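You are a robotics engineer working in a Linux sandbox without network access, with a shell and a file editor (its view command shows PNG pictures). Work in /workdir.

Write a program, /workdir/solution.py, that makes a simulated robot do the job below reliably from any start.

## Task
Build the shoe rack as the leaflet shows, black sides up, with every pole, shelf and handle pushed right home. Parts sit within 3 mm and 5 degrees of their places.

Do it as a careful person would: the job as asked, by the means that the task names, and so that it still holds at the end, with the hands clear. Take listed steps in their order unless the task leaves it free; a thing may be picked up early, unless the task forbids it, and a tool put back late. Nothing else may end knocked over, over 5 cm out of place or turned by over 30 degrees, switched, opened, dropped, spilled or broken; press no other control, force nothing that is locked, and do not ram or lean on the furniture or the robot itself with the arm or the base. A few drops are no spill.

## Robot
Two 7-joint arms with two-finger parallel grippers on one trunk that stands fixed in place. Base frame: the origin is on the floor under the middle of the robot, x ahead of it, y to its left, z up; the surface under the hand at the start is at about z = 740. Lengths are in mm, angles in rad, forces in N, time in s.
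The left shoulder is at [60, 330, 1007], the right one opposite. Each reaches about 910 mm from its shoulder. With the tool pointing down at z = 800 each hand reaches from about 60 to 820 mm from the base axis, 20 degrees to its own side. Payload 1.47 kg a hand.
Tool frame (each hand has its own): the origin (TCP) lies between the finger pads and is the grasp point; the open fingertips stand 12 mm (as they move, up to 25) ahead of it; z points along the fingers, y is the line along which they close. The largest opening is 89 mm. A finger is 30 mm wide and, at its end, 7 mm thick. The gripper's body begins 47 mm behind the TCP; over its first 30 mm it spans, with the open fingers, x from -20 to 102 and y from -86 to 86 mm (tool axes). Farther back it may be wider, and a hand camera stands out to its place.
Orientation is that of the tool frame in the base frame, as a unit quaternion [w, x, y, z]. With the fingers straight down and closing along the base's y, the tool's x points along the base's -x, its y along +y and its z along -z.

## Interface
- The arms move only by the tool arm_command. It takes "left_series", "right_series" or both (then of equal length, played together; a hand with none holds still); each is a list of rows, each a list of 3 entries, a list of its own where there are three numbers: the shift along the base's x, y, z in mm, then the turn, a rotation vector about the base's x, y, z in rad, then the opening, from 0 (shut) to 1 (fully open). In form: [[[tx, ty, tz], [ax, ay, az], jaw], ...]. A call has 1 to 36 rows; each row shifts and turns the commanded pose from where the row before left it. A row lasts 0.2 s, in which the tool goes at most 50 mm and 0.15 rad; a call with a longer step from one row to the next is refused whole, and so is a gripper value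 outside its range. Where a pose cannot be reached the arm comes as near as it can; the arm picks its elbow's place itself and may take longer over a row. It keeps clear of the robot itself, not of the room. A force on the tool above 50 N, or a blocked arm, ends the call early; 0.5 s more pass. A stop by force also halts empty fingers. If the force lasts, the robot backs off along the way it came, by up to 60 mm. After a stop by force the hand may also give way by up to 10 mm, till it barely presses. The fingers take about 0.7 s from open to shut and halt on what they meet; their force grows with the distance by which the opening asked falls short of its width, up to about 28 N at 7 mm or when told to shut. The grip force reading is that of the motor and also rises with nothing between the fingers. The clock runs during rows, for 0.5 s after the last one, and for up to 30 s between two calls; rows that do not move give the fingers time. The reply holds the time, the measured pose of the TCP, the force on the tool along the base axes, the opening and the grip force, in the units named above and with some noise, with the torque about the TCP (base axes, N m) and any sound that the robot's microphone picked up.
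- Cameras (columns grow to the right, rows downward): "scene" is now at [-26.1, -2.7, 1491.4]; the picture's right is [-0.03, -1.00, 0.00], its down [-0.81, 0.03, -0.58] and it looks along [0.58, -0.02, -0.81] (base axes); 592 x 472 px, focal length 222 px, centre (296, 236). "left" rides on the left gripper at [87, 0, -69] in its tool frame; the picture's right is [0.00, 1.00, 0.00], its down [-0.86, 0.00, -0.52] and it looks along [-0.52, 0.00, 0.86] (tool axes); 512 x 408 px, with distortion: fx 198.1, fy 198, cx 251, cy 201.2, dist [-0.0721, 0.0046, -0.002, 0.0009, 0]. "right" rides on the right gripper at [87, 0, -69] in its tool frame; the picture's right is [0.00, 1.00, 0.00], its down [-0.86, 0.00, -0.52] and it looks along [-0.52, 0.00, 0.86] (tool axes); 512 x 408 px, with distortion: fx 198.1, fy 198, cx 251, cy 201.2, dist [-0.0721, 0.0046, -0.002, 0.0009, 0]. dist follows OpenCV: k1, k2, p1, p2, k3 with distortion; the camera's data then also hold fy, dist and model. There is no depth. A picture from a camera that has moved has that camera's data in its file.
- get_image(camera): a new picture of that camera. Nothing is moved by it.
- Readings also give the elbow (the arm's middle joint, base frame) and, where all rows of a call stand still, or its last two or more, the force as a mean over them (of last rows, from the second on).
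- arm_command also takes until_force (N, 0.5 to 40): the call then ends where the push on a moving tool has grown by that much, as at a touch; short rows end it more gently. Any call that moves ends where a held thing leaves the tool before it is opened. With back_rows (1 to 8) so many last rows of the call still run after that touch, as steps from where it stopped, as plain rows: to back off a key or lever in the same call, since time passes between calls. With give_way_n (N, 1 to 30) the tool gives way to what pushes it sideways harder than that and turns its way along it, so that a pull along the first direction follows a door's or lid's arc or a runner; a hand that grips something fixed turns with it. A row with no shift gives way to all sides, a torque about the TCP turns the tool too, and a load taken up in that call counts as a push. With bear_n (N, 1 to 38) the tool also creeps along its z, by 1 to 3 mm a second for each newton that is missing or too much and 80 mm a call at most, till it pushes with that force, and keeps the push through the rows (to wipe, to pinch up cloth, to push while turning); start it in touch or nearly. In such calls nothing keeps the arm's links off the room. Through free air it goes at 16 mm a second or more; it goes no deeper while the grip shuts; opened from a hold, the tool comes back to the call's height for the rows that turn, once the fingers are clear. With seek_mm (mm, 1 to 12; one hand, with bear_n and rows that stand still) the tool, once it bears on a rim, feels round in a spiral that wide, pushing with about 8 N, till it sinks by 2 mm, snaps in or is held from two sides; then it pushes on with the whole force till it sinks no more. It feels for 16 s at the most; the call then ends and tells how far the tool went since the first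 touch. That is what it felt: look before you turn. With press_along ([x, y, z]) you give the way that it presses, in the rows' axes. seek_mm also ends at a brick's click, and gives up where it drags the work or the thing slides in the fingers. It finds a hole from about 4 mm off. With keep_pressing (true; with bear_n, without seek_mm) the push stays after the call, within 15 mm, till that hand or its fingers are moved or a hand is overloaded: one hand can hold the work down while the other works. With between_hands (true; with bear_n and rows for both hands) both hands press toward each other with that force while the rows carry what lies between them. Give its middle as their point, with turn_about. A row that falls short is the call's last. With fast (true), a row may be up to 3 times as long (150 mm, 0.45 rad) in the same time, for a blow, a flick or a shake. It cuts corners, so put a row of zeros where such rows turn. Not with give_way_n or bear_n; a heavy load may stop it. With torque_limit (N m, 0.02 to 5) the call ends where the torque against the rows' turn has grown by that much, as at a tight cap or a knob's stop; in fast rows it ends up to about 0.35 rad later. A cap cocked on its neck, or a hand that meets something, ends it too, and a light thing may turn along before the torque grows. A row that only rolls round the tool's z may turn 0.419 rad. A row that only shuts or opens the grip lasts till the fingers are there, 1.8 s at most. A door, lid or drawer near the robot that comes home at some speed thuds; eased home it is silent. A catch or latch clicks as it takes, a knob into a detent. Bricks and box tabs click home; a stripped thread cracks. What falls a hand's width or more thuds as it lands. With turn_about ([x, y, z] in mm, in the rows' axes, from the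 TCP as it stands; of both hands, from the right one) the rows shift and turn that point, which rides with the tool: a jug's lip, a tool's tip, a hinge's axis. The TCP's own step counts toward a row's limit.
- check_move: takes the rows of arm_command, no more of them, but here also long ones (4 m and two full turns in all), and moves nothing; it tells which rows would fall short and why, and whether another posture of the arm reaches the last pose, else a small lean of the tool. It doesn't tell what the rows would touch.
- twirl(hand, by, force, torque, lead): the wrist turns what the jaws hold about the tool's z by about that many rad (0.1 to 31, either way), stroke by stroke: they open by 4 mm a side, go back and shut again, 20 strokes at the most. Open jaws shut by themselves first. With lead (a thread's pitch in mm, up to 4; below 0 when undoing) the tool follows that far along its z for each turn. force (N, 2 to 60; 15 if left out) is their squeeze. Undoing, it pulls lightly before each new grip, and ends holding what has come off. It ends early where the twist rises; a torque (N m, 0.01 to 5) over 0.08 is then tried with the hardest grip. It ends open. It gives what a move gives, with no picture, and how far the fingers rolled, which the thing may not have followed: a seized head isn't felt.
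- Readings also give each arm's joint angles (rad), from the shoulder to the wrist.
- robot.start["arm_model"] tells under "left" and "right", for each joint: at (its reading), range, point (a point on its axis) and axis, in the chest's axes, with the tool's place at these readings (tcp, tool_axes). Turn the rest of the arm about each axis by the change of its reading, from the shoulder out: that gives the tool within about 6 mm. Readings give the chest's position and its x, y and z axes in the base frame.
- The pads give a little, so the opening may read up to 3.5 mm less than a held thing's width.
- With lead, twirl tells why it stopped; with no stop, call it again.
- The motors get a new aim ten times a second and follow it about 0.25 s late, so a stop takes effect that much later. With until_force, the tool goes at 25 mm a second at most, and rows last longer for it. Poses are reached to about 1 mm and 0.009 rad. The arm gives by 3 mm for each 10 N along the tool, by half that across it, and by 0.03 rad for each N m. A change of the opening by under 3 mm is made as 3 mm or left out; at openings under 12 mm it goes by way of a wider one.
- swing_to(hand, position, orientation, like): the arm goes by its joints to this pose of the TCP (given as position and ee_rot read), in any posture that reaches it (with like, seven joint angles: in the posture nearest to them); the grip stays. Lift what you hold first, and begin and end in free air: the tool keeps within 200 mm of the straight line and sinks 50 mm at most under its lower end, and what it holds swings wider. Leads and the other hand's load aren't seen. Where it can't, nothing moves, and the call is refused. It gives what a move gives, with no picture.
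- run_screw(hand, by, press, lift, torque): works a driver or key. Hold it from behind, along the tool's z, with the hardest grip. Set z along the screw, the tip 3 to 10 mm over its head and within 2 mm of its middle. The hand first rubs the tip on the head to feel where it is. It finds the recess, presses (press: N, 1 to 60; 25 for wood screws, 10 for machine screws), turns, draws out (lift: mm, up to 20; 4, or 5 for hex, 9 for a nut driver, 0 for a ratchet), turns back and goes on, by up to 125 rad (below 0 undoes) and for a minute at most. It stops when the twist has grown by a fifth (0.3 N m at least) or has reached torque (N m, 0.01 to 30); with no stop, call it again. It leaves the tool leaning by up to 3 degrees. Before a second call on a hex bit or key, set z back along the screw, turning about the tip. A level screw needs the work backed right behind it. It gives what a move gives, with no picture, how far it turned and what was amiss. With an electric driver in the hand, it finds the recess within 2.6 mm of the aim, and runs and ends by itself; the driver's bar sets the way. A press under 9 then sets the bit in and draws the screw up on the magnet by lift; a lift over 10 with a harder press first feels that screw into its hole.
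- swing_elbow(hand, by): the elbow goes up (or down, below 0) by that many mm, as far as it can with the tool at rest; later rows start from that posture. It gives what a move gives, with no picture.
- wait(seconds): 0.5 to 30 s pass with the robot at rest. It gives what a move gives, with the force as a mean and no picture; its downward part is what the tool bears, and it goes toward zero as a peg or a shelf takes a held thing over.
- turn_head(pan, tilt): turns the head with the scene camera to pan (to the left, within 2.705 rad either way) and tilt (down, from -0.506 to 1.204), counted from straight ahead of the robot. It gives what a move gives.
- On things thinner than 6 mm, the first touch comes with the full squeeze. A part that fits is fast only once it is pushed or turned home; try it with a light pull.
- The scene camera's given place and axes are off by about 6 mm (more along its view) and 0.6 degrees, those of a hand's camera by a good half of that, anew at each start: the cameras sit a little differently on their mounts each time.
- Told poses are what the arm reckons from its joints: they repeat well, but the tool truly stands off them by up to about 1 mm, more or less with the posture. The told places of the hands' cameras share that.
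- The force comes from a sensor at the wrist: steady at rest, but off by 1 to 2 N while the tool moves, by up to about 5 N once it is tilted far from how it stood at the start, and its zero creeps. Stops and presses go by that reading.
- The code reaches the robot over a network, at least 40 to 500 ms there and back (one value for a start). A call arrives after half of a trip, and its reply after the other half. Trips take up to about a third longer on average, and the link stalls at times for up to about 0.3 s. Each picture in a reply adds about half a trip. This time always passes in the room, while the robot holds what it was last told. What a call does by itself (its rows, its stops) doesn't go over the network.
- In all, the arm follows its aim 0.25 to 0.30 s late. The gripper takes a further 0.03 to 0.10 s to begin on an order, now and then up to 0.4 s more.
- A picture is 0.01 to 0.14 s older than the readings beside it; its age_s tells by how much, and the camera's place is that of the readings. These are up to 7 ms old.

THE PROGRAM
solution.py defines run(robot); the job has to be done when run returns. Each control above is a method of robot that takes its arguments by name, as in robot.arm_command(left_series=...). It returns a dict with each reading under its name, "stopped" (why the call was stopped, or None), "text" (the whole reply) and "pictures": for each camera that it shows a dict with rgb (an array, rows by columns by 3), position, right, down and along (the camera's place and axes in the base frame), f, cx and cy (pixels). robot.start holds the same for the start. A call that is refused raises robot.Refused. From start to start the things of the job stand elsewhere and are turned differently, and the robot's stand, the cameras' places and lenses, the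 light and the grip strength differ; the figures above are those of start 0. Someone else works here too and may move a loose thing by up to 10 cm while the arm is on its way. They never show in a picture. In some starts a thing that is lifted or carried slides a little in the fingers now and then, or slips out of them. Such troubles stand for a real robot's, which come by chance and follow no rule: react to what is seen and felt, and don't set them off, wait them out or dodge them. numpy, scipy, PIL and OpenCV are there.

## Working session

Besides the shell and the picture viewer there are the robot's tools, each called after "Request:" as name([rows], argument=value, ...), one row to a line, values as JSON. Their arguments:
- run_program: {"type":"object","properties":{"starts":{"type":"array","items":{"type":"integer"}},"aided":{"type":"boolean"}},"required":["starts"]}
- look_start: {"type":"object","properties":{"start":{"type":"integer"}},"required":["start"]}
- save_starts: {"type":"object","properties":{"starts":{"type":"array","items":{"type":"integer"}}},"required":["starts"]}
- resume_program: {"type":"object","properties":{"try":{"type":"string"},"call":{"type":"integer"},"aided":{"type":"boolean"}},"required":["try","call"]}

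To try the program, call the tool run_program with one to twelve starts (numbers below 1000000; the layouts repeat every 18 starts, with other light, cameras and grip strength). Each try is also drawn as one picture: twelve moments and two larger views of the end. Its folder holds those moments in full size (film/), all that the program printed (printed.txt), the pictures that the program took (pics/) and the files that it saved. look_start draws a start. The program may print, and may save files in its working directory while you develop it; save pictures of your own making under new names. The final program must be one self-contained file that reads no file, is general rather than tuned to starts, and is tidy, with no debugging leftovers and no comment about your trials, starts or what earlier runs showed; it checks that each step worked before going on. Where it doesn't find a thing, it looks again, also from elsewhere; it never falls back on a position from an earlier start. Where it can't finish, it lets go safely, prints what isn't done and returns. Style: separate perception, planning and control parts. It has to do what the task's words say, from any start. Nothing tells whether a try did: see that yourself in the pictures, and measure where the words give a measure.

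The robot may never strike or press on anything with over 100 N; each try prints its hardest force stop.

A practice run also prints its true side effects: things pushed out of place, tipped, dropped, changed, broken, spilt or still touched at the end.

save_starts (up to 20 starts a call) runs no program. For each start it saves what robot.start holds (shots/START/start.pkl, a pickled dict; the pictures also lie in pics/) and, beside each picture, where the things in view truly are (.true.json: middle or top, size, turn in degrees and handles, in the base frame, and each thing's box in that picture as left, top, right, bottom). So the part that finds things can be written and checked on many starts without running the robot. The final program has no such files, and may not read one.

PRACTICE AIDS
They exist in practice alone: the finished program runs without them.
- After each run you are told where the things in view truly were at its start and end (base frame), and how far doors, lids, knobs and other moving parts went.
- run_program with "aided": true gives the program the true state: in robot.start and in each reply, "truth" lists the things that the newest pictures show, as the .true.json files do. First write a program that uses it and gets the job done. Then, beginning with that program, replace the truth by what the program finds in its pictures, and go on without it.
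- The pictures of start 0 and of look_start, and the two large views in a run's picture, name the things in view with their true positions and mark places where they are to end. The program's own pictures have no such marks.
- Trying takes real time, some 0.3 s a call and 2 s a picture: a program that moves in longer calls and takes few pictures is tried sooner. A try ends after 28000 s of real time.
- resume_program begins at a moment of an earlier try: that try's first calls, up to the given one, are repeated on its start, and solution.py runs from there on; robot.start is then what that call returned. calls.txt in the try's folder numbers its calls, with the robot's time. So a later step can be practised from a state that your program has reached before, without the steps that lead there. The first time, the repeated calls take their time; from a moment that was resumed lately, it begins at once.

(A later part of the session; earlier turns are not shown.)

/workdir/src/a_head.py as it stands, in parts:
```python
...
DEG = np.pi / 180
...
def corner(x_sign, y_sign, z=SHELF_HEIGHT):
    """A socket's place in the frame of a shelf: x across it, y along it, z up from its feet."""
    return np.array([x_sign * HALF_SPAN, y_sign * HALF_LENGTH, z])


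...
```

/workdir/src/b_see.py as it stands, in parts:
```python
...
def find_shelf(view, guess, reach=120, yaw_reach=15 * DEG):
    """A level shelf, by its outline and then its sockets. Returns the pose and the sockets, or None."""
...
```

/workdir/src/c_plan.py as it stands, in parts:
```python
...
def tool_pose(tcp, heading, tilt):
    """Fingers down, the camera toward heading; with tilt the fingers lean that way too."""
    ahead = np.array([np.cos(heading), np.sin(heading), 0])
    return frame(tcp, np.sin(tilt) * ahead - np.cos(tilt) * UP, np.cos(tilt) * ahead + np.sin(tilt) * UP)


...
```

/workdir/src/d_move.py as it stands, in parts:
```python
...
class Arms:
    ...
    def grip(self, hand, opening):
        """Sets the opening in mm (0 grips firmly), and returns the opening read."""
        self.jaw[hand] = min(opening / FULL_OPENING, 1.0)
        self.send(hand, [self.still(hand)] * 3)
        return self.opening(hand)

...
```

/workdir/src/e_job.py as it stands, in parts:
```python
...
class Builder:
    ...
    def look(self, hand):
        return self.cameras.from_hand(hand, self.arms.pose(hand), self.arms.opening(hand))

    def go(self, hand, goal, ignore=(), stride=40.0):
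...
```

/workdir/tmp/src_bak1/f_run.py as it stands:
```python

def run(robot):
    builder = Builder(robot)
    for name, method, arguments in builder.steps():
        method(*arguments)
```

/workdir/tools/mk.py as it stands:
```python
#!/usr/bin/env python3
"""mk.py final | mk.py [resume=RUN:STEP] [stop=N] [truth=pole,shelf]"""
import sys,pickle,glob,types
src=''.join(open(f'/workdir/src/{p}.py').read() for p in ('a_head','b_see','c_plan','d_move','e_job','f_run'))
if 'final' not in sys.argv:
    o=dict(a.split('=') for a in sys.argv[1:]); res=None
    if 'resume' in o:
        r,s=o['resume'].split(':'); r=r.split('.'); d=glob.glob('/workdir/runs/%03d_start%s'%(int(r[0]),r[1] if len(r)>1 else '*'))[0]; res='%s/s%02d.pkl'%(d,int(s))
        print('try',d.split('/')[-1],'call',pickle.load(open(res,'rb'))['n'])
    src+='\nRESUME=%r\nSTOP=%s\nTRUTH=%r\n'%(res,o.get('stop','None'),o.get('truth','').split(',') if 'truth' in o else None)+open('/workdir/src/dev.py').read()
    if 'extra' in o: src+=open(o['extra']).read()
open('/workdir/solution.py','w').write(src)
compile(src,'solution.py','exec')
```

```bash
cd /workdir; sed -n 270,520p src/e_job.py; cat src/f_run.py
```

```text
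            return [level(socket + rise * UP, heading) @ inverse(load.pose) for rise in (20, -SOCKET_DEPTH)]

        heading, _ = self.planner.best_stance(hand, socket, above_socket, 10, {0: 0}, swings=(0, -20, 20, -40, 40))
        self.go(hand, level(socket + 25 * UP, heading) @ shift(-45, 0, 0) @ inverse(load.pose))
        socket = self.sight_sockets(hand, storey, [signs])[signs]
        hover = level(socket + 4 * UP, heading) @ inverse(load.pose)
        arms.travel(hand, [shift(12 * UP) @ hover, hover], 15.0)
        arms.align(hand, hover, tip, 0.6)
        if not arms.touch(hand, -17 * UP, 4.0) or place(arms.pose(hand), tip)[2] > socket[2] - 3.5:
            arms.travel(hand, [shift(12 * UP) @ hover], 10.0)
            raise Mishap("the pole did not go into its socket")
        arms.touch(hand, -14 * UP, 19.0)
        arms.release(hand, 26)
        layout.full_holes.remove(load.source[1])
        layout.rack_poles.append((storey, signs))
        arms.move_by(hand, (max(POLE_GRIPS) + 42) * UP)

    # ---- panels ----

    def fit_panel(self, hand, storey):
        self.rest(OTHER[hand])
        if not self.arms.load[hand]:
            self.fetch_panel(hand, storey)
        self.slide_panel_on(hand, storey)

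    def fetch_panel(self, hand, storey):
        """Draws a panel off its stand. A panel's frame is in the middle of its top edge."""
        layout, arms = self.layout, self.arms
        source = ("slot", hand, min(layout.full_slots[hand]))
        start, end = layout.slot(*source[1:]), layout.rack_end(storey, SIDE[hand]) @ shift(PANEL_HEIGHT * UP)
        holds = [tool_pose((offset, 0, 3), 0, tilt * DEG) for offset in (0, -25, 25, -50) for tilt in (5, 15, 25)]
        paths = [[start, shift(130 * UP) @ start], [shift(POLE_LENGTH * UP) @ end, end]]
        hold = self.planner.best_hold(hand, holds, paths, 24, [source])
        arms.grip(hand, 40)
        for vantage in (tool_pose((-20, 0, 90), 0, 15 * DEG), tool_pose((-30, 0, 130), 0, 20 * DEG)):
            self.go(hand, start @ vantage)
            panel = find_panel(self.look(hand), start, 10)
            if panel is not None:
                break
        else:
            raise Mishap("the panel was not on its stand")
        arms.grip(hand, 24)
        hover = panel @ shift(32 * UP) @ hold
        self.go(hand, hover, [source])
        if arms.follow(hand, [panel @ hold], 5.0, until_force=4.0):
            arms.align(hand, panel @ hold, np.zeros(3), 0.7)
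            arms.take(hand, panel, PANEL_RODS, source, (0.7, 4))
        if not arms.load[hand]:
            arms.grip(hand, 24)
            arms.travel(hand, [hover], 15.0)
            raise Mishap("the panel did not come between the fingers")
        arms.move_by(hand, 130 * UP, 15.0)

    def slide_panel_on(self, hand, storey):
        layout, arms, load, side = self.layout, self.arms, self.arms.load[hand], SIDE[hand]
        over_poles = POLE_LENGTH - SOCKET_DEPTH + 10

        def hand_at(outward, rise):
            return layout.rack_end(storey, side) @ shift(0, side * outward, PANEL_HEIGHT + rise) @ inverse(load.pose)

        self.go(hand, hand_at(45, over_poles))
        self.track_rack(hand)
        hover = hand_at(0, over_poles)
        arms.travel(hand, [hover], 15.0)
        arms.align(hand, hover, place(load.pose, [(s * HALF_SPAN, 0, -PANEL_HEIGHT) for s in (1, -1)]), 1.0)
        arms.touch(hand, -(over_poles + 4) * UP, 3.0, 4.5)
        if arms.pose(hand)[2, 3] > hand_at(0, 20)[2, 3]:
            arms.travel(hand, [hover], 15.0)
            raise Mishap("the panel did not slide down the poles")
        arms.release(hand, 24)
        layout.full_slots[hand].remove(load.source[2])
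        layout.rack_panels.append((storey, side))
        arms.move_by(hand, 70 * UP)

    # ---- shelves ----

    def fit_shelf(self, hand, storey):
        layout, watcher = self.layout, OTHER[hand]
        if layout.top_level < storey:
            self.watch_end(watcher, storey)
            if not self.arms.load[hand]:
                self.watch_end(hand, storey)
                self.track_rack(hand)
                self.rest(hand)
                self.fetch_shelf(hand)
            self.set_shelf_on(hand, storey)
        left_over = [self.press_home(presser, place(layout.shelf(storey), corner(0, SIDE[presser], END_BAR_TOP)), 0,
                                     [("shelf", storey)], 45.0) for presser in (watcher, hand, watcher, hand)]
        if max(left_over[2:]) > HOME:
            raise Mishap("the shelf did not go home")

    def watch_end(self, hand, storey):
        """Brings the hand's camera over its end of the rack, clear of a shelf that comes to this storey."""
        target = place(self.layout.rack_end(storey, SIDE[hand]), (0, -SIDE[hand] * 30, 25))

        def pose_for(heading, tilt):
            return [viewing_pose(target, heading, tilt, 250, 14 * DEG)]

        tilts = tilts_near(20, 20, 50)
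        self.go(hand, pose_for(*self.planner.best_stance(hand, target, pose_for, 60, tilts, swings=(0, -20, 20)))[0])
        if not self.arms.load[hand]:
            self.arms.grip(hand, 60)

    def fetch_shelf(self, hand):
        """Lifts the hand's spare shelf by its near end bar."""
        layout, arms, side, source = self.layout, self.arms, SIDE[hand], ("spare", hand)
        hold = turn(-side * SHELF_GRIP_LEAN * AHEAD, corner(0, side, 30)) @ tool_pose(corner(0, side, 66), 0, 0)
        for vantage in (tool_pose(corner(-0.2, side, 150), 0, 15 * DEG), tool_pose(corner(-0.2, 0.5 * side, 330), 0, 15 * DEG),
                        tool_pose(corner(-0.2, side, 150), 0, 15 * DEG)):
            self.go(hand, layout.spare_shelves[hand] @ vantage)
            found = find_shelf(self.look(hand), layout.spare_shelves[hand])
            if found:
                shelf = layout.spare_shelves[hand] = found[0]
                if all((x, side) in found[1] for x in (1, -1)):
                    break
        else:
            raise Mishap("the shelf was not found")
        arms.grip(hand, 21)
        self.go(hand, shelf @ hold, [source])
        if not find_sockets(self.look(hand), shelf, 2, [(1, side)]):
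            raise Mishap("the shelf was no longer where it had been seen")
        arms.align(hand, shelf @ hold, FINGERTIPS, 0.6)
        arms.touch(hand, 26 * arms.aim[hand][:3, 2], 2.0)
        if place(inverse(shelf) @ arms.pose(hand), FINGERTIPS)[2] < END_BAR_TOP - 6:
            arms.grip(hand, 17)
            arms.touch(hand, 4 * arms.aim[hand][:3, 2], 2.0)
            arms.take(hand, shelf, SHELF_RODS, source, (10.5, 15))
        if not arms.load[hand]:
            arms.grip(hand, 21)
            arms.move_by(hand, 40 * UP)
            raise Mishap("the end bar did not come between the fingers")
        arms.move_by(hand, 40 * UP, 8.0)

    def set_shelf_on(self, hand, storey):
        """Swings the shelf over the poles, lines it up under the other hand's camera, and sets it on them."""
        layout, arms, load, side, watcher = self.layout, self.arms, self.arms.load[hand], SIDE[hand], OTHER[hand]
        near, far, near_goal = corner(0, side), corner(0, -side), origin_of(layout.rack_end(storey, side))
        raised = turn(-side * 6 * DEG * AHEAD, near)
        carried = shift((SOCKET_DEPTH + 25) * UP) @ layout.shelf(storey) @ raised
        standby = load.taken_at @ load.pose @ raised
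        lift = (place(carried, near) - place(standby, near)) * UP - np.clip(place(standby, near)[0] - 300, 0, 50) * AHEAD
        arms.travel(hand, [shift(lift) @ standby @ inverse(load.pose)], 20.0, 0.05)
        if self.track_rack(watcher) > 10:
            raise Mishap("the rack had moved")
        home = shelf_between(near_goal, origin_of(layout.rack_end(storey, -side)), side, layout.rack[:3, 0])
        arms.travel(hand, [carried @ inverse(load.pose)], 20.0, 0.08)
        for rise in (12, 5, 4):
            believed = arms.pose(hand) @ load.pose
            seen = find_held_shelf(self.look(watcher), believed, side)
            if seen is None:
                raise Mishap("the shelf's far end was not seen")
            load.pose = inverse(arms.pose(hand)) @ shelf_between(place(believed, near), place(seen, far), side, believed[:3, 0])
            hover = shift((SOCKET_DEPTH + rise) * UP) @ home @ inverse(load.pose)
            arms.follow(hand, [hover], 8.0, 0.03)
        arms.align(hand, hover, place(load.pose, [near, far]), 1.0)
        arms.touch(hand, -18 * UP, 4.0)
        arms.touch(hand, -6 * UP, 12.0)
        seen = find_held_shelf(self.look(watcher), arms.pose(hand) @ load.pose, side)
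        astray = seen is None or np.linalg.norm((place(seen, far) - place(home, far))[:2]) > 4.5
        if astray or not 0 < place(arms.pose(hand) @ load.pose, near)[2] - near_goal[2] < SOCKET_DEPTH - 3:
            arms.move_by(hand, 30 * UP, 8.0)
            raise Mishap("the shelf did not settle on the poles")
        arms.release(hand, 19)
        del layout.spare_shelves[hand]
        layout.top_level = storey
        arms.move_by(hand, 45 * UP)

    # ---- handles ----

    def fit_handle(self, hand):
        layout, side = self.layout, SIDE[hand]
        self.rest(OTHER[hand])
        if side not in layout.rack_handles:
            if not self.arms.load[hand]:
                self.rest(hand)
                self.fetch_handle(hand)
            self.insert_handle(hand)
        tops = [place(layout.rack_end(2, side), (x, 0, HANDLE_FELT_TOP)) for x in (0, 65, -65)]
        left_over = [self.press_home(hand, top, 0, [("handle", side)], force) for top, force in zip(tops, (45, 38, 38))]
        if max(left_over[1:]) > HOME:
            raise Mishap("the handle did not go home")

    def fetch_handle(self, hand):
        """Picks up a handle by its bar, with the camera toward the leg that is to be the rear one."""
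        layout, arms, side = self.layout, self.arms, SIDE[hand]
        bar = np.array([HANDLE_HEIGHT, side * 8, HANDLE_RADIUS - COLLAR_RADIUS])

        def above_bar(height, lean, tilt=0):
            return turn(-lean * DEG * LEFT, bar) @ tool_pose(bar + height * UP, side * 90 * DEG, tilt * DEG)

        arms.grip(hand, 26)
        for vantage, reach, yaw_reach in ((above_bar(150, 15, 15), (70, 90), 20), (above_bar(260, 15, 20), 160, 180)):
            self.go(hand, layout.spare_handles[hand] @ vantage)
            handle = find_handle(self.look(hand), layout.spare_handles[hand], reach, yaw_reach * DEG)
            if handle is not None:
                break
        else:
            raise Mishap("the handle was not found")
        layout.spare_handles[hand] = handle
        holds = [above_bar(19, lean) for lean in (3, 7, 12)]
        hover = shift(35 * UP) @ handle @ self.planner.best_hold(hand, holds, [[shift(60 * UP) @ handle, handle]], 26, ["table"])
        self.go(hand, hover, ["table"])
        if find_handle(self.look(hand), handle, 1, 0) is None:
            raise Mishap("the handle was no longer where it had been seen")
        arms.align(hand, hover, FINGERTIPS, 0.7)
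        arms.touch(hand, -41 * UP, 2.0, 3.0)
        if place(arms.pose(hand), FINGERTIPS)[2] < TABLE_Z + 7:
            arms.move_by(hand, 1.0 * UP)
            arms.take(hand, handle @ turn(1.3 * DEG * LEFT), HANDLE_RODS, ("spare handle", hand), (12, 17))
        if not arms.load[hand]:
            arms.grip(hand, 26)
            arms.travel(hand, [hover], 15.0)
            raise Mishap("the handle did not come between the fingers")
        arms.move_by(hand, 60 * UP, 10.0)
        beside = place(layout.rack_end(1, side), (-220, side * 90, 100))
        self.go(hand, moved_to(arms.aim[hand], beside))

    def insert_handle(self, hand):
        layout, arms, load, side = self.layout, self.arms, self.arms.load[hand], SIDE[hand]

        def hand_at(ahead, outward, rise, roll=0):
            standing = frame((ahead, side * outward, PEG_LENGTH + rise), side * LEFT, UP)
            pose = layout.rack_end(2, side) @ standing @ inverse(load.pose)
            return turn(side * roll * DEG * layout.rack[:3, 0], origin_of(pose)) @ pose

        self.go(hand, layout.rack_end(2, side) @ tool_pose((-85, side * 75, 100), 0, 27 * DEG))
        self.sight_sockets(hand, 2, [(1, side), (-1, side)])
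        self.go(hand, hand_at(-80, -100, 30, 50))
        seen = find_held_handle(self.look(hand), arms.pose(hand) @ load.pose, side)
        if seen is None:
            raise Mishap("the handle was not seen in the hand")
        load.pose = inverse(arms.pose(hand)) @ seen
        hover, pegs = hand_at(0, 0, 4), place(load.pose, [(-PEG_LENGTH, y, 0) for y in (HALF_SPAN, -HALF_SPAN)])
        self.go(hand, hand_at(0, 0, 25))
        arms.travel(hand, [hover], 15.0)
        arms.align(hand, hover, pegs, 0.8)
        free = arms.force(hand)
        if not arms.touch(hand, -17 * UP, 4.0) or arms.pose(hand)[2, 3] > hand_at(0, 0, -3.5)[2, 3]:
            arms.travel(hand, [hand_at(0, 0, 20)], 10.0)
            raise Mishap("the handle did not go into its sockets")
        bar = place(load.pose, (HANDLE_HEIGHT, 0, 0))
        arms.press(hand, bar, 44.0, place(hand_at(0, 0, -PEG_LENGTH - 4), bar)[2], free)
        arms.release(hand, 30)
        layout.rack_handles.append(side)
        arms.move_by(hand, -60 * arms.aim[hand][:3, 2])


def run(robot):
    not_done = Builder(robot).build()
    print("Not done: " + "; ".join(not_done) + "." if not_done else "The shoe rack is built.")
```

```bash
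cd /workdir; cat src/dev.py tmp/x_grip.py tools/t.py tools/sim.py tools/lg.py tmp/pl.py; ls runs | tail -30
```

```text
# ---------------------------------------------------------------- development harness
import pickle, os, time, traceback, functools
np.set_printoptions(precision=1, suppress=True, linewidth=200)
class Spy:
    def __init__(s, robot): s.r=robot; s.n=0; s.start=robot.start; s.Refused=robot.Refused; s.npic=0; s.t=0; s.truth=None
    def __getattr__(s, name):
        f=getattr(s.r,name)
        def g(**kw):
            s.n+=1; r=f(**kw)
            if 'truth' in r: s.truth=r['truth']
            if not T0 and s.truth and name=='get_image': T0.extend(s.truth)
            s.t=r.get('clock',s.t)
            if name!='get_image':
                for l in r['text'].split('\n'):
                    if not l.startswith(('clock','left_','right_','chest','head pan','left joints allow','right joints allow','stops so far')) and 'changed by as much as was asked' not in l: log('  >>',l[:200])
            return r
        return g
SPY=None; BUILDER=None; T0=[]; LOG=open('log.txt','w')
def log(*a): print('[%d|%.0f]'%(SPY.n,SPY.t),*a,file=LOG,flush=True)
def fmt(v):
    if isinstance(v,np.ndarray) and v.shape==(4,4):
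        return '<%.1f %.1f %.1f y%.2f z(%.3f %.3f %.3f)>'%(*v[:3,3],yaw_of(v)/DEG,*v[:3,2])
    if isinstance(v,(tuple,list)): return '('+', '.join(fmt(x) for x in v)+')'
    if isinstance(v,dict): return '{'+', '.join('%s:%s'%(k,fmt(x)) for k,x in v.items())+'}'
    if isinstance(v,(float,np.floating)): return '%.3f'%v
    if isinstance(v,View): return 'V%s'%getattr(v,'id','')
    if callable(v): return getattr(v,'__name__','f')
    return str(v)
def trace(name,owner=None,args=False,after=None):
    f=getattr(owner,name) if owner else globals()[name]
    @functools.wraps(f)
    def g(*a,**k):
        r=f(*a,**k)
        log(name,fmt(a[1 if owner else 0:]) if args else '','->',fmt(r),after(*a) if after else '')
        return r
    if owner: setattr(owner,name,g)
    else: globals()[name]=g
def swivel(s,hand):
    m=SPY.start['arm_model'][hand]; q=s.reading[hand+'_joint angles']; T=np.eye(4)
    for a,p,at,qq in list(zip(m['axis'],m['point'],m['at'],q))[:4]: T=T@turn(unit(a)*(qq-at),np.array(p))
    S=np.array(m['point'][0]); W=place(T,m['point'][5])-S; E=place(T,m['point'][3])-S; w=unit(W); e=unit(E-w*(E@w)); up=unit(UP-w*w[2])
    return SIDE[hand]*np.arctan2(e@np.cross(up,w),e@up)/DEG
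def armstate(s,hand,*a):
    r=s.reading; return '%s at %s F%s T%s o%.1f j3 %.2f j7 %.2f sw%.0f'%(hand,fmt(s.pose(hand)),s.force(hand),r[hand+'_wrist_torque'],s.opening(hand),r[hand+'_joint angles'][2],r[hand+'_joint angles'][6],swivel(s,hand))
for n in [n for n in list(globals()) if n.startswith('find_') and n!='find_bore']+['solve_mount']: trace(n)
for n in ('travel','align','grip','touch','press','swing_to','raise_elbow'): trace(n,Arms,after=armstate)
trace('best_stance',Planner); trace('track_rack',Builder); trace('press_home',Builder)
_route=Planner.route
def route(s,hand,start,goal,opening,load=None,ignore=()):
    r=_route(s,hand,start,goal,opening,load,ignore); path=[start]+r
    ps=np.array([blend(a,b,k/12) for a,b in zip(path,path[1:]) for k in range(13)])
    log('route',[tuple(np.round(origin_of(p)).astype(int).tolist()) for p in r],'gap %.0f stretch %.0f'%(s.gaps(hand,ps,opening,load,ignore).min(),s.stretch(hand,ps).max())); return r
Planner.route=route
_vinit=View.__init__
def vinit(s,picture,pose=None):
    _vinit(s,picture,pose); s.picture=picture; s.id=SPY.n
View.__init__=vinit
def saveview(v,name,**kw):
    p={k:x for k,x in v.picture.items() if k!='rgb'}
    cv2.imwrite('v%04d.png'%v.id,v.picture['rgb'][:,:,::-1]); pickle.dump(dict(picture=p,pose=v.pose,name=name,truth=SPY.truth,**kw),open('v%04d.pkl'%v.id,'wb')); log('view',v.id,name)
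    l=BUILDER and name in HANDS and BUILDER.arms.load[name]
    if l and SPY.truth:
        kind,mid={'hole':('pole',(0,0,79)),'slot':('panel',(0,0,-60)),'spare':('shelf',(0,0,23)),'spare handle':('handle',(25,0,0))}.get(l.source[0],('pole',(0,0,79)))
        c=place(kw['tool']@l.pose,mid); ts=[t for t in SPY.truth if t['name'].endswith(kind)]
        if ts:
            t=min(ts,key=lambda t:np.linalg.norm(t['centre']-c)); log('   HELD',kind,'truth-belief',np.array(t['centre'])-c,'tilt',t['tilt'],'yaw',t['yaw'])
    if SPY.truth and TRUTH: log('   truth',' '.join('%s%s|%s,%s'%(t['name'].split()[-1][:2],[int(c) for c in t['centre']],t['yaw'],t['tilt']) for t in SPY.truth if t['name'].split()[-1] in TRUTH and not any(u['name']==t['name'] and np.linalg.norm(np.subtract(u['centre'],t['centre']))<4 for u in T0)))
_fh=Cameras.from_hand; _ov=Cameras.overview
def fh(s,hand,tool,opening):
    v=_fh(s,hand,tool,opening); saveview(v,hand,tool=tool,opening=opening); return v
def ov(s,*a):
    v=_ov(s,*a); saveview(v,'scene'); return v
Cameras.from_hand=fh; Cameras.overview=ov
def getstate(b):
    return dict(layout=b.layout.__dict__,aim=b.arms.aim,jaw=b.arms.jaw,load={h:l and l.__dict__ for h,l in b.arms.load.items()},reading={k:v for k,v in b.arms.reading.items() if k not in('pictures','truth')},
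      cameras={k:v for k,v in b.cameras.__dict__.items() if k!='robot'},own={k:v for k,v in b.__dict__.items() if k not in('arms','cameras','layout','planner','robot','steps')},n=SPY.n)
def restore_loads(b,st):
    for h,l in st.get('load',{}).items():
        if l: b.arms.load[h]=Load.__new__(Load); b.arms.load[h].__dict__.update(l)
def run(robot):
    global SPY,BUILDER
    SPY=Spy(robot); first=0
    if RESUME:
        st=pickle.load(open(RESUME,'rb')); SPY.start=st['start']; first=st['step']; SPY.n=st['n']
    b=BUILDER=Builder(SPY)
    if RESUME:
        b.layout.__dict__.update(st['layout']); b.arms.aim=st['aim']; b.arms.jaw=st['jaw']; b.arms.reading=st['reading']; restore_loads(b,st); b.cameras.__dict__.update(st['cameras']); b.__dict__.update(st['own'])
    t0=time.process_time(); steps=b.steps()
    def wrap(i,name,method):
        def g(*a):
            if not os.path.exists('s%02d.pkl'%i): pickle.dump(dict(getstate(b),start=SPY.start,step=i),open('s%02d.pkl'%i,'wb'))
            log('=====',i,name)
            try: return method(*a)
            except Exception as e:
                log('EXC',traceback.format_exc()[-900:] if not isinstance(e,Mishap) else repr(e)); print('(step',i,'call %d)'%SPY.n,end=' '); raise
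        return g
    todo=[(name,wrap(i,name,m),a) for i,(name,m,a) in enumerate(steps)][first:STOP]
    b.steps=lambda: todo
    if STOP: b.withdraw=lambda hand: None
    nsteps=len(todo)
    print('NOT DONE',b.build()[:1])
    pickle.dump(dict(getstate(b),start=SPY.start,step=first+nsteps),open('s%02d.pkl'%(first+nsteps),'wb'))
    print('calls',SPY.n,'clock',SPY.t,'cpu %.0f'%(time.process_time()-t0))

def shelf_truth(b,hand):
    b.look(hand); c=place(b.arms.pose(hand),(0,0,0))
    ts=[t for t in SPY.truth if t['name'].endswith('shelf') and abs(t['centre'][1]-c[1])<120]
    r=b.arms.reading
    log('ST',[(t['centre'],t['tilt'],t['foot_top_z']) for t in ts],'tcp',c,'o',r[hand+'_opening'],'ff',r[hand+'_finger_force'],r[hand+'_contact_force'],r[hand+'_wrist_torque'])
def trial(b,hand,lean,hug,op):
    layout, arms, side, source = b.layout, b.arms, SIDE[hand], ("spare", hand)
    log('TRIAL',lean,hug,op)
    hold = turn(-side * lean*DEG * AHEAD, corner(0, side, 30)) @ tool_pose(corner(0, side, 66), 0, 0)
    arms.grip(hand,21)
    b.go(hand, layout.spare_shelves[hand] @ tool_pose(corner(-0.2, side, 150), 0, 15 * DEG))
    shelf=layout.spare_shelves[hand]=find_shelf(b.look(hand), layout.spare_shelves[hand])[0]
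    b.go(hand, shelf @ hold, [source]); arms.align(hand, shelf @ hold, FINGERTIPS, 0.6)
    arms.touch(hand, 26 * arms.aim[hand][:3, 2], 2.0)
    tips=lambda: place(inverse(shelf) @ arms.pose(hand), FINGERTIPS)
    log('tips',tips())
    if op!=21: arms.grip(hand,op)
    if hug:
        arms.move_by(hand,1.0*UP); arms.move_by(hand,hug*side*shelf[:3,1],3.0)
    arms.touch(hand, 14 * arms.aim[hand][:3, 2], 3.0); log('tips',tips())
    arms.take(hand, shelf, SHELF_RODS, source, (10.5, 15)); log('tips',tips()); shelf_truth(b,hand)
    arms.move_by(hand, 40 * UP, 8.0); shelf_truth(b,hand)
    for h in (30,60,90,120):
        arms.send(hand,[[[0,0,h],[0,0,0],0.0]]+[arms.still(hand)]*2,fast=True); arms.aim[hand]=shift(h*UP)@arms.aim[hand]
        arms.move_by(hand,-h*UP,20.0); shelf_truth(b,hand)
    arms.touch(hand,-45*UP,3.0,4.0); arms.release(hand,19); arms.move_by(hand,45*UP)
def steps(self):
    s=[("finding the parts", self.survey, ()),('cal',self.calibrate,('right',)),('rest',self.rest,('right',))]
    return s+[('trial',trial,(self,'right',*a)) for a in [(7,0,17),(7,3,17),(0,3,17),(0,0,14),(-5,3,17),(12,3,17),(4,0,14)]]
Builder.steps=steps
TRIES=2
import sys,pickle,glob,time,json
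import numpy as np, cv2
from scipy.spatial.transform import Rotation
def loadsrc(g,parts=('a_head','b_see')):
    for p in parts: exec(compile(open(f'/workdir/src/{p}.py').read(),p,'exec'),g)
def draw(view,rgb,items,scale=3,crop=None,inv=np.linalg.inv):
    im=cv2.resize(rgb[:,:,::-1],None,fx=scale,fy=scale,interpolation=cv2.INTER_CUBIC)
    m=cv2.resize(np.isnan(view.layers[...,0]).astype(np.uint8),None,fx=scale,fy=scale,interpolation=cv2.INTER_NEAREST)
    cs,_=cv2.findContours(m,cv2.RETR_LIST,cv2.CHAIN_APPROX_NONE); cv2.drawContours(im,cs,-1,(255,128,0),1)
    for k,(outline,pose) in enumerate(items):
        T=inv(pose); rows=outline(T[:3,:3]@view.eye+T[:3,3])
        uv=(view.project(rows[:,:3]@pose[:3,:3].T+pose[:3,3])+0.5)*scale-0.5
        for u,v in uv:
            if abs(u)<9999 and abs(v)<9999: cv2.circle(im,(int(u*16),int(v*16)),16,[(0,0,255),(0,255,0),(0,255,255),(255,0,255)][k%4],-1,cv2.LINE_AA,4)
    if crop: im=im[crop[1]*scale:crop[3]*scale,crop[0]*scale:crop[2]*scale]
    return im
def montage(ims,out,width=1800):
    H=max(i.shape[0] for i in ims); W=max(i.shape[1] for i in ims)
    ims=[cv2.copyMakeBorder(i,0,H-i.shape[0],0,W-i.shape[1],0) for i in ims]
    nc=max(1,min(len(ims),width//W))
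    while len(ims)%nc: ims.append(ims[0]*0)
    cv2.imwrite(out,np.vstack([np.hstack(ims[i:i+nc]) for i in range(0,len(ims),nc)]))
def rundir(run):
    r=str(run).split('.'); return glob.glob('/workdir/runs/%03d_start%s'%(int(r[0]),r[1] if len(r)>1 else '*'))[0]
def loadview(g,run,n):
    d=rundir(run); m=pickle.load(open('%s/v%04d.pkl'%(d,n),'rb'))
    p=dict(m['picture'],rgb=cv2.imread('%s/v%04d.png'%(d,n))[:,:,::-1].copy()); v=g['View'](p,m['pose']); v.rgb=p['rgb']; v.meta=m
    if 'tool' in m: v.tool=m['tool']; v.hide_gripper(v.tool,m['opening'])
    return v
def loadstate(run,step):
    return pickle.load(open(rundir(run)+'/s%02d.pkl'%step,'rb'))
import sys,re; sys.path.insert(0,'/workdir/tools'); from t import *
G=globals(); loadsrc(G,('a_head','b_see','c_plan','d_move','e_job'))
class R: pass
def truth_layout(n):
    r=R(); r.start=pickle.load(open(f'/workdir/shots/{n}/start.pkl','rb')); T=json.load(open(glob.glob(f'/workdir/shots/{n}/pics/*scene.true.json')[0]))
    T=T if isinstance(T,list) else T.get('things',T)
    get=lambda k:sorted([t for t in T if t['name'].endswith(k)],key=lambda t:-t['centre'][1])
    L=Layout(); sh=get('shelf'); lv=lambda t,yaw:level((t['centre'][0],t['centre'][1],TABLE_Z),yaw*DEG)
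    L.rack=lv(sh[1],sh[1]['yaw']+90); L.spare_shelves={'left':lv(sh[0],sh[0]['yaw']+90),'right':lv(sh[2],sh[2]['yaw']-90)}
    po=get('pole'); c=np.mean([p['centre'] for p in po],axis=0); L.block=level((c[0],c[1],TABLE_Z),(po[0]['yaw']+90)*DEG)
    pa=get('panel')
    for h,ps in (('left',pa[:2]),('right',pa[2:])):
        c=np.mean([p['centre'] for p in ps],axis=0); L.stands[h]=level((c[0],c[1],TABLE_Z),(ps[0]['yaw']+90)*DEG)
    L.fence_off_leaflet()
    return L,Planner(r,L),T
#!/usr/bin/env python3
"""lg.py RUN [from_step [to_step]] [-g regex] [-v regex] : compact log"""
import sys,glob,re
a=sys.argv[1:]; g=v=None
if '-g' in a: i=a.index('-g'); g=a[i+1]; del a[i:i+2]
if '-v' in a: i=a.index('-v'); v=a[i+1]; del a[i:i+2]
r_=a[0].split('.'); d=glob.glob('/workdir/runs/%03d_start%s'%(int(r_[0]),r_[1] if len(r_)>1 else '*'))[0]; lo=int(a[1]) if len(a)>1 else 0; hi=int(a[2]) if len(a)>2 else 999
step=-1
for l in open(d+'/log.txt'):
    m=re.search(r'===== (\d+)',l)
    if m: step=int(m.group(1))
    if not lo<=step<=hi: continue
    if not m and ((g and not re.search(g,l)) or (v and re.search(v,l))): continue
    l=re.sub(r' T\[[^\]]*\]','',l); l=re.sub(r' j3 \S+ j7 \S+','',l); l=l.replace('  -> None','').replace(' z(0.000 0.000 1.000)','').replace('  ->',' ->'); l=re.sub(r'\|\d+\]',']',l); l=re.sub(r' +',' ',l)
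    print(l.rstrip()[:230])
import sys; sys.path.insert(0,'/workdir/tools'); from sim import *
for n in range(18):
    L,P,T=truth_layout(n); out=[]; layout=L; planner=P; t0=time.process_time()
    for storey in (0,1):
        for hand,x in itertools.product(HANDS,(-1,1)):
            own=[h for h in L.full_holes if (h<4)==(hand=='left')]; hole=min(own,key=lambda h:abs(h-3.5)); socket=L.socket(storey,(x,SIDE[hand]))
            def holding(tip, heading, tilt, depth):
                return tool_pose(tip + (POLE_LENGTH - depth) * UP, heading, tilt)
            def approach(heading, hold):
                return [holding(layout.hole_floor(hole) + rise * UP, heading, *hold) for rise in (hold[1] + 35, 0)]
            holds = {(tilt, depth): cost + max(POLE_GRIPS) - depth
                 + planner.strain(hand, [holding(socket + 16 * UP, planner.bearing(hand, socket), tilt, depth)], 10)
                 for tilt, cost in tilts_near(15, 0, 35).items() for depth in POLE_GRIPS}
            st=P.best_stance(hand,L.hole_floor(hole),approach,24,holds,[('hole',hole)]); a=np.array(approach(*st))
            if storey: out.append('%3.0f/%2.0f/%2d g%2.0f s%3.0f i%3.0f'%((st[0]-P.bearing(hand,L.hole_floor(hole)))/DEG,st[1][0]/DEG,st[1][1],P.gaps(hand,a,24,None,[('hole',hole)]).min(),P.stretch(hand,a).max(),P.stretch(hand,holding(socket + 16 * UP, planner.bearing(hand, socket),*st[1]))))
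            L.full_holes.remove(hole); L.rack_poles.append((storey,(x,SIDE[hand])))
        L.top_level=1; L.rack_panels=[(0,1),(0,-1)]; L.full_slots={h:[1] for h in HANDS}; L.spare_shelves.pop('left',0)
    print('%2d'%n,'d%3.0f'%place(inverse(L.rack),origin_of(L.block))[0],' | '.join(out),'%.1f'%(time.process_time()-t0))
016_start0
017_start0
018_start0
019_start0
020_start0
021_start0
022_start0
023_start0
024_start0
025_start0
026_start0
027_start0
028_start0
029_start0
030_start0
031_start0
032_start0
033_start0
034_start1
034_start2
034_start3
035_start1
036_start11
036_start13
036_start17
036_start19
036_start5
036_start7
037_start13
037_start3
```

```bash
cd /workdir; sed -i 's/    arms.grip(hand,21)\n    b.go/XX/' tmp/x_grip.py; python3 - <<'E'
s=open('/workdir/tmp/x_grip.py').read()
s=s.replace("""    arms.grip(hand,21)
    b.go(hand, layout.spare_shelves[hand] @ tool_pose(corner(-0.2, side, 150), 0, 15 * DEG))
    shelf=layout.spare_shelves[hand]=find_shelf(b.look(hand), layout.spare_shelves[hand])[0]
""","""    arms.grip(hand,60)
    for vantage in (tool_pose(corner(-0.2, side, 150), 0, 15 * DEG), tool_pose(corner(-0.2, 0.5 * side, 330), 0, 15 * DEG),
                        tool_pose(corner(-0.2, side, 150), 0, 15 * DEG)):
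        b.go(hand, layout.spare_shelves[hand] @ vantage)
        found = find_shelf(b.look(hand), layout.spare_shelves[hand])
        if found:
            shelf = layout.spare_shelves[hand] = found[0]
            if all((x, side) in found[1] for x in (1, -1)):
                break
    arms.grip(hand,21)
""")
open('/workdir/tmp/x_grip.py','w').write(s)
E
tools/mk.py extra=tmp/x_grip.py; tools/lg.py 36.13 16 16 -v 'raise_elbow|route' | cut -c1-200 | head -70; ls runs/036_start13 | grep -v '^v' ; ls runs/036_start13/film
```

```text
calls.txt
film
film.png
log.txt
pics
printed.txt
s00.pkl
s01.pkl
s02.pkl
s03.pkl
s04.pkl
s05.pkl
s06.pkl
s07.pkl
s08.pkl
s09.pkl
s19.pkl
solution.py
00_0s.png
01_20s.png
02_44s.png
03_73s.png
04_99s.png
05_124s.png
06_155s.png
07_193s.png
08_244s.png
09_323s.png
10_399s.png
11_476s.png
```

Request:
run_program(starts=[3,13], aided=true)

```text
start 3: the program ran to its end; ended at 243 s after 195 calls; force stops 0; side effects: none; picture: runs/038_start3/film.png
truly, at the start (base frame, mm): cloth shelf middle [482.0, 37.0, 763.0], turned -92.0 degrees; cloth shelf middle [468.0, 514.0, 763.0], turned 1.0 degrees; cloth shelf middle [504.0, -453.0, 763.0], turned -1.0 degrees; steel pole middle [689.0, 180.0, 825.0], turned -94.0 degrees; steel pole middle [688.0, 130.0, 825.0], turned -94.0 degrees; steel pole middle [682.0, 83.0, 825.0], turned -94.0 degrees; steel pole middle [679.0, 32.0, 825.0], turned -94.0 degrees; sleeved panel middle [549.0, 298.0, 812.0], turned -92.0 degrees; sleeved panel middle [533.0, -240.0, 812.0], turned -88.0 degrees; steel pole middle [675.0, -18.0, 825.0], turned -94.0 degrees; steel pole middle [675.0, -66.0, 825.0], turned -94.0 degrees; steel pole middle [672.0, -120.0, 825.0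], turned -94.0 degrees; steel pole middle [669.0, -167.0, 825.0], turned -94.0 degrees; sleeved panel middle [550.0, 348.0, 812.0], turned -92.0 degrees; sleeved panel middle [534.0, -290.0, 812.0], turned -88.0 degrees; rack handle middle [281.0, 183.0, 748.0], turned 6.0 degrees
truly, at the end (base frame, mm): cloth shelf middle [482.0, 37.0, 763.0], turned -92.0 degrees; cloth shelf middle [468.0, 514.0, 763.0], turned 1.0 degrees; cloth shelf middle [484.0, -456.0, 763.0], turned 0.0 degrees; steel pole middle [689.0, 180.0, 825.0], turned -94.0 degrees; steel pole middle [688.0, 130.0, 825.0], turned -94.0 degrees; steel pole middle [682.0, 83.0, 825.0], turned -94.0 degrees; steel pole middle [679.0, 32.0, 825.0], turned -94.0 degrees; sleeved panel middle [549.0, 298.0, 812.0], turned -92.0 degrees; sleeved panel middle [533.0, -240.0, 812.0], turned -88.0 degrees; steel pole middle [675.0, -18.0, 825.0], turned -94.0 degrees; steel pole middle [675.0, -66.0, 825.0], turned -94.0 degrees; steel pole middle [672.0, -120.0, 825.0], turned -94.0 degrees; steel pole middle [669.0, -167.0, 825.0], turned -94.0 degrees; sleeved panel middle [550.0, 348.0, 812.0], turned -92.0 degrees; sleeved panel middle [534.0, -290.0, 812.0], turned -88.0 degrees; rack handle middle [281.0, 183.0, 748.0], turned 6.0 degrees
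(step 7 call 167) trial: the part slipped out of the right hand
(step 7 call 193) trial: the part slipped out of the right hand
NOT DONE ['trial']
calls 195 clock 243.3 cpu 5

start 13: the program ran to its end; ended at 309 s after 229 calls; force stops 0; side effects: none; picture: runs/038_start13/film.png
truly, at the start (base frame, mm): cloth shelf middle [510.0, -30.0, 763.0], turned -94.0 degrees; cloth shelf middle [441.0, 461.0, 763.0], turned 2.0 degrees; cloth shelf middle [454.0, -497.0, 763.0], turned 0.0 degrees; steel pole middle [676.0, 124.0, 825.0], turned -82.0 degrees; steel pole middle [686.0, 74.0, 825.0], turned -82.0 degrees; steel pole middle [690.0, 27.0, 825.0], turned -82.0 degrees; steel pole middle [696.0, -23.0, 825.0], turned -82.0 degrees; sleeved panel middle [487.0, 245.0, 812.0], turned -99.0 degrees; sleeved panel middle [612.0, -294.0, 812.0], turned -86.0 degrees; steel pole middle [703.0, -73.0, 825.0], turned -82.0 degrees; steel pole middle [712.0, -120.0, 825.0], turned -82.0 degrees; steel pole middle [721.0, -173.0, 825.0], turned -82.0 degrees; steel pole middle [727.0, -221.0, 825.0], turned -82.0 degrees; sleeved panel middle [494.0, 294.0, 812.0], turned -99.0 degrees; sleeved panel middle [615.0, -344.0, 812.0], turned -86.0 degrees; rack handle middle [286.0, 122.0, 748.0], turned -9.0 degrees
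truly, at the end (base frame, mm): cloth shelf middle [510.0, -30.0, 763.0], turned -94.0 degrees; cloth shelf middle [441.0, 461.0, 763.0], turned 2.0 degrees; cloth shelf middle [428.0, -510.0, 763.0], turned 1.0 degrees; steel pole middle [676.0, 124.0, 825.0], turned -82.0 degrees; steel pole middle [686.0, 74.0, 825.0], turned -82.0 degrees; steel pole middle [690.0, 27.0, 825.0], turned -82.0 degrees; steel pole middle [696.0, -23.0, 825.0], turned -82.0 degrees; sleeved panel middle [487.0, 245.0, 812.0], turned -99.0 degrees; sleeved panel middle [612.0, -294.0, 812.0], turned -86.0 degrees; steel pole middle [703.0, -73.0, 825.0], turned -82.0 degrees; steel pole middle [712.0, -120.0, 825.0], turned -82.0 degrees; steel pole middle [721.0, -173.0, 825.0], turned -82.0 degrees; steel pole middle [727.0, -221.0, 825.0], turned -82.0 degrees; sleeved panel middle [494.0, 294.0, 812.0], turned -99.0 degrees; sleeved panel middle [615.0, -344.0, 812.0], turned -86.0 degrees; rack handle middle [286.0, 122.0, 748.0], turned -9.0 degrees
(step 3 call 50) trial: the part slipped out of the right hand
(step 7 call 200) trial: the part slipped out of the right hand
(step 7 call 227) trial: the part slipped out of the right hand
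NOT DONE ['trial']
calls 229 clock 309.1 cpu 6
```

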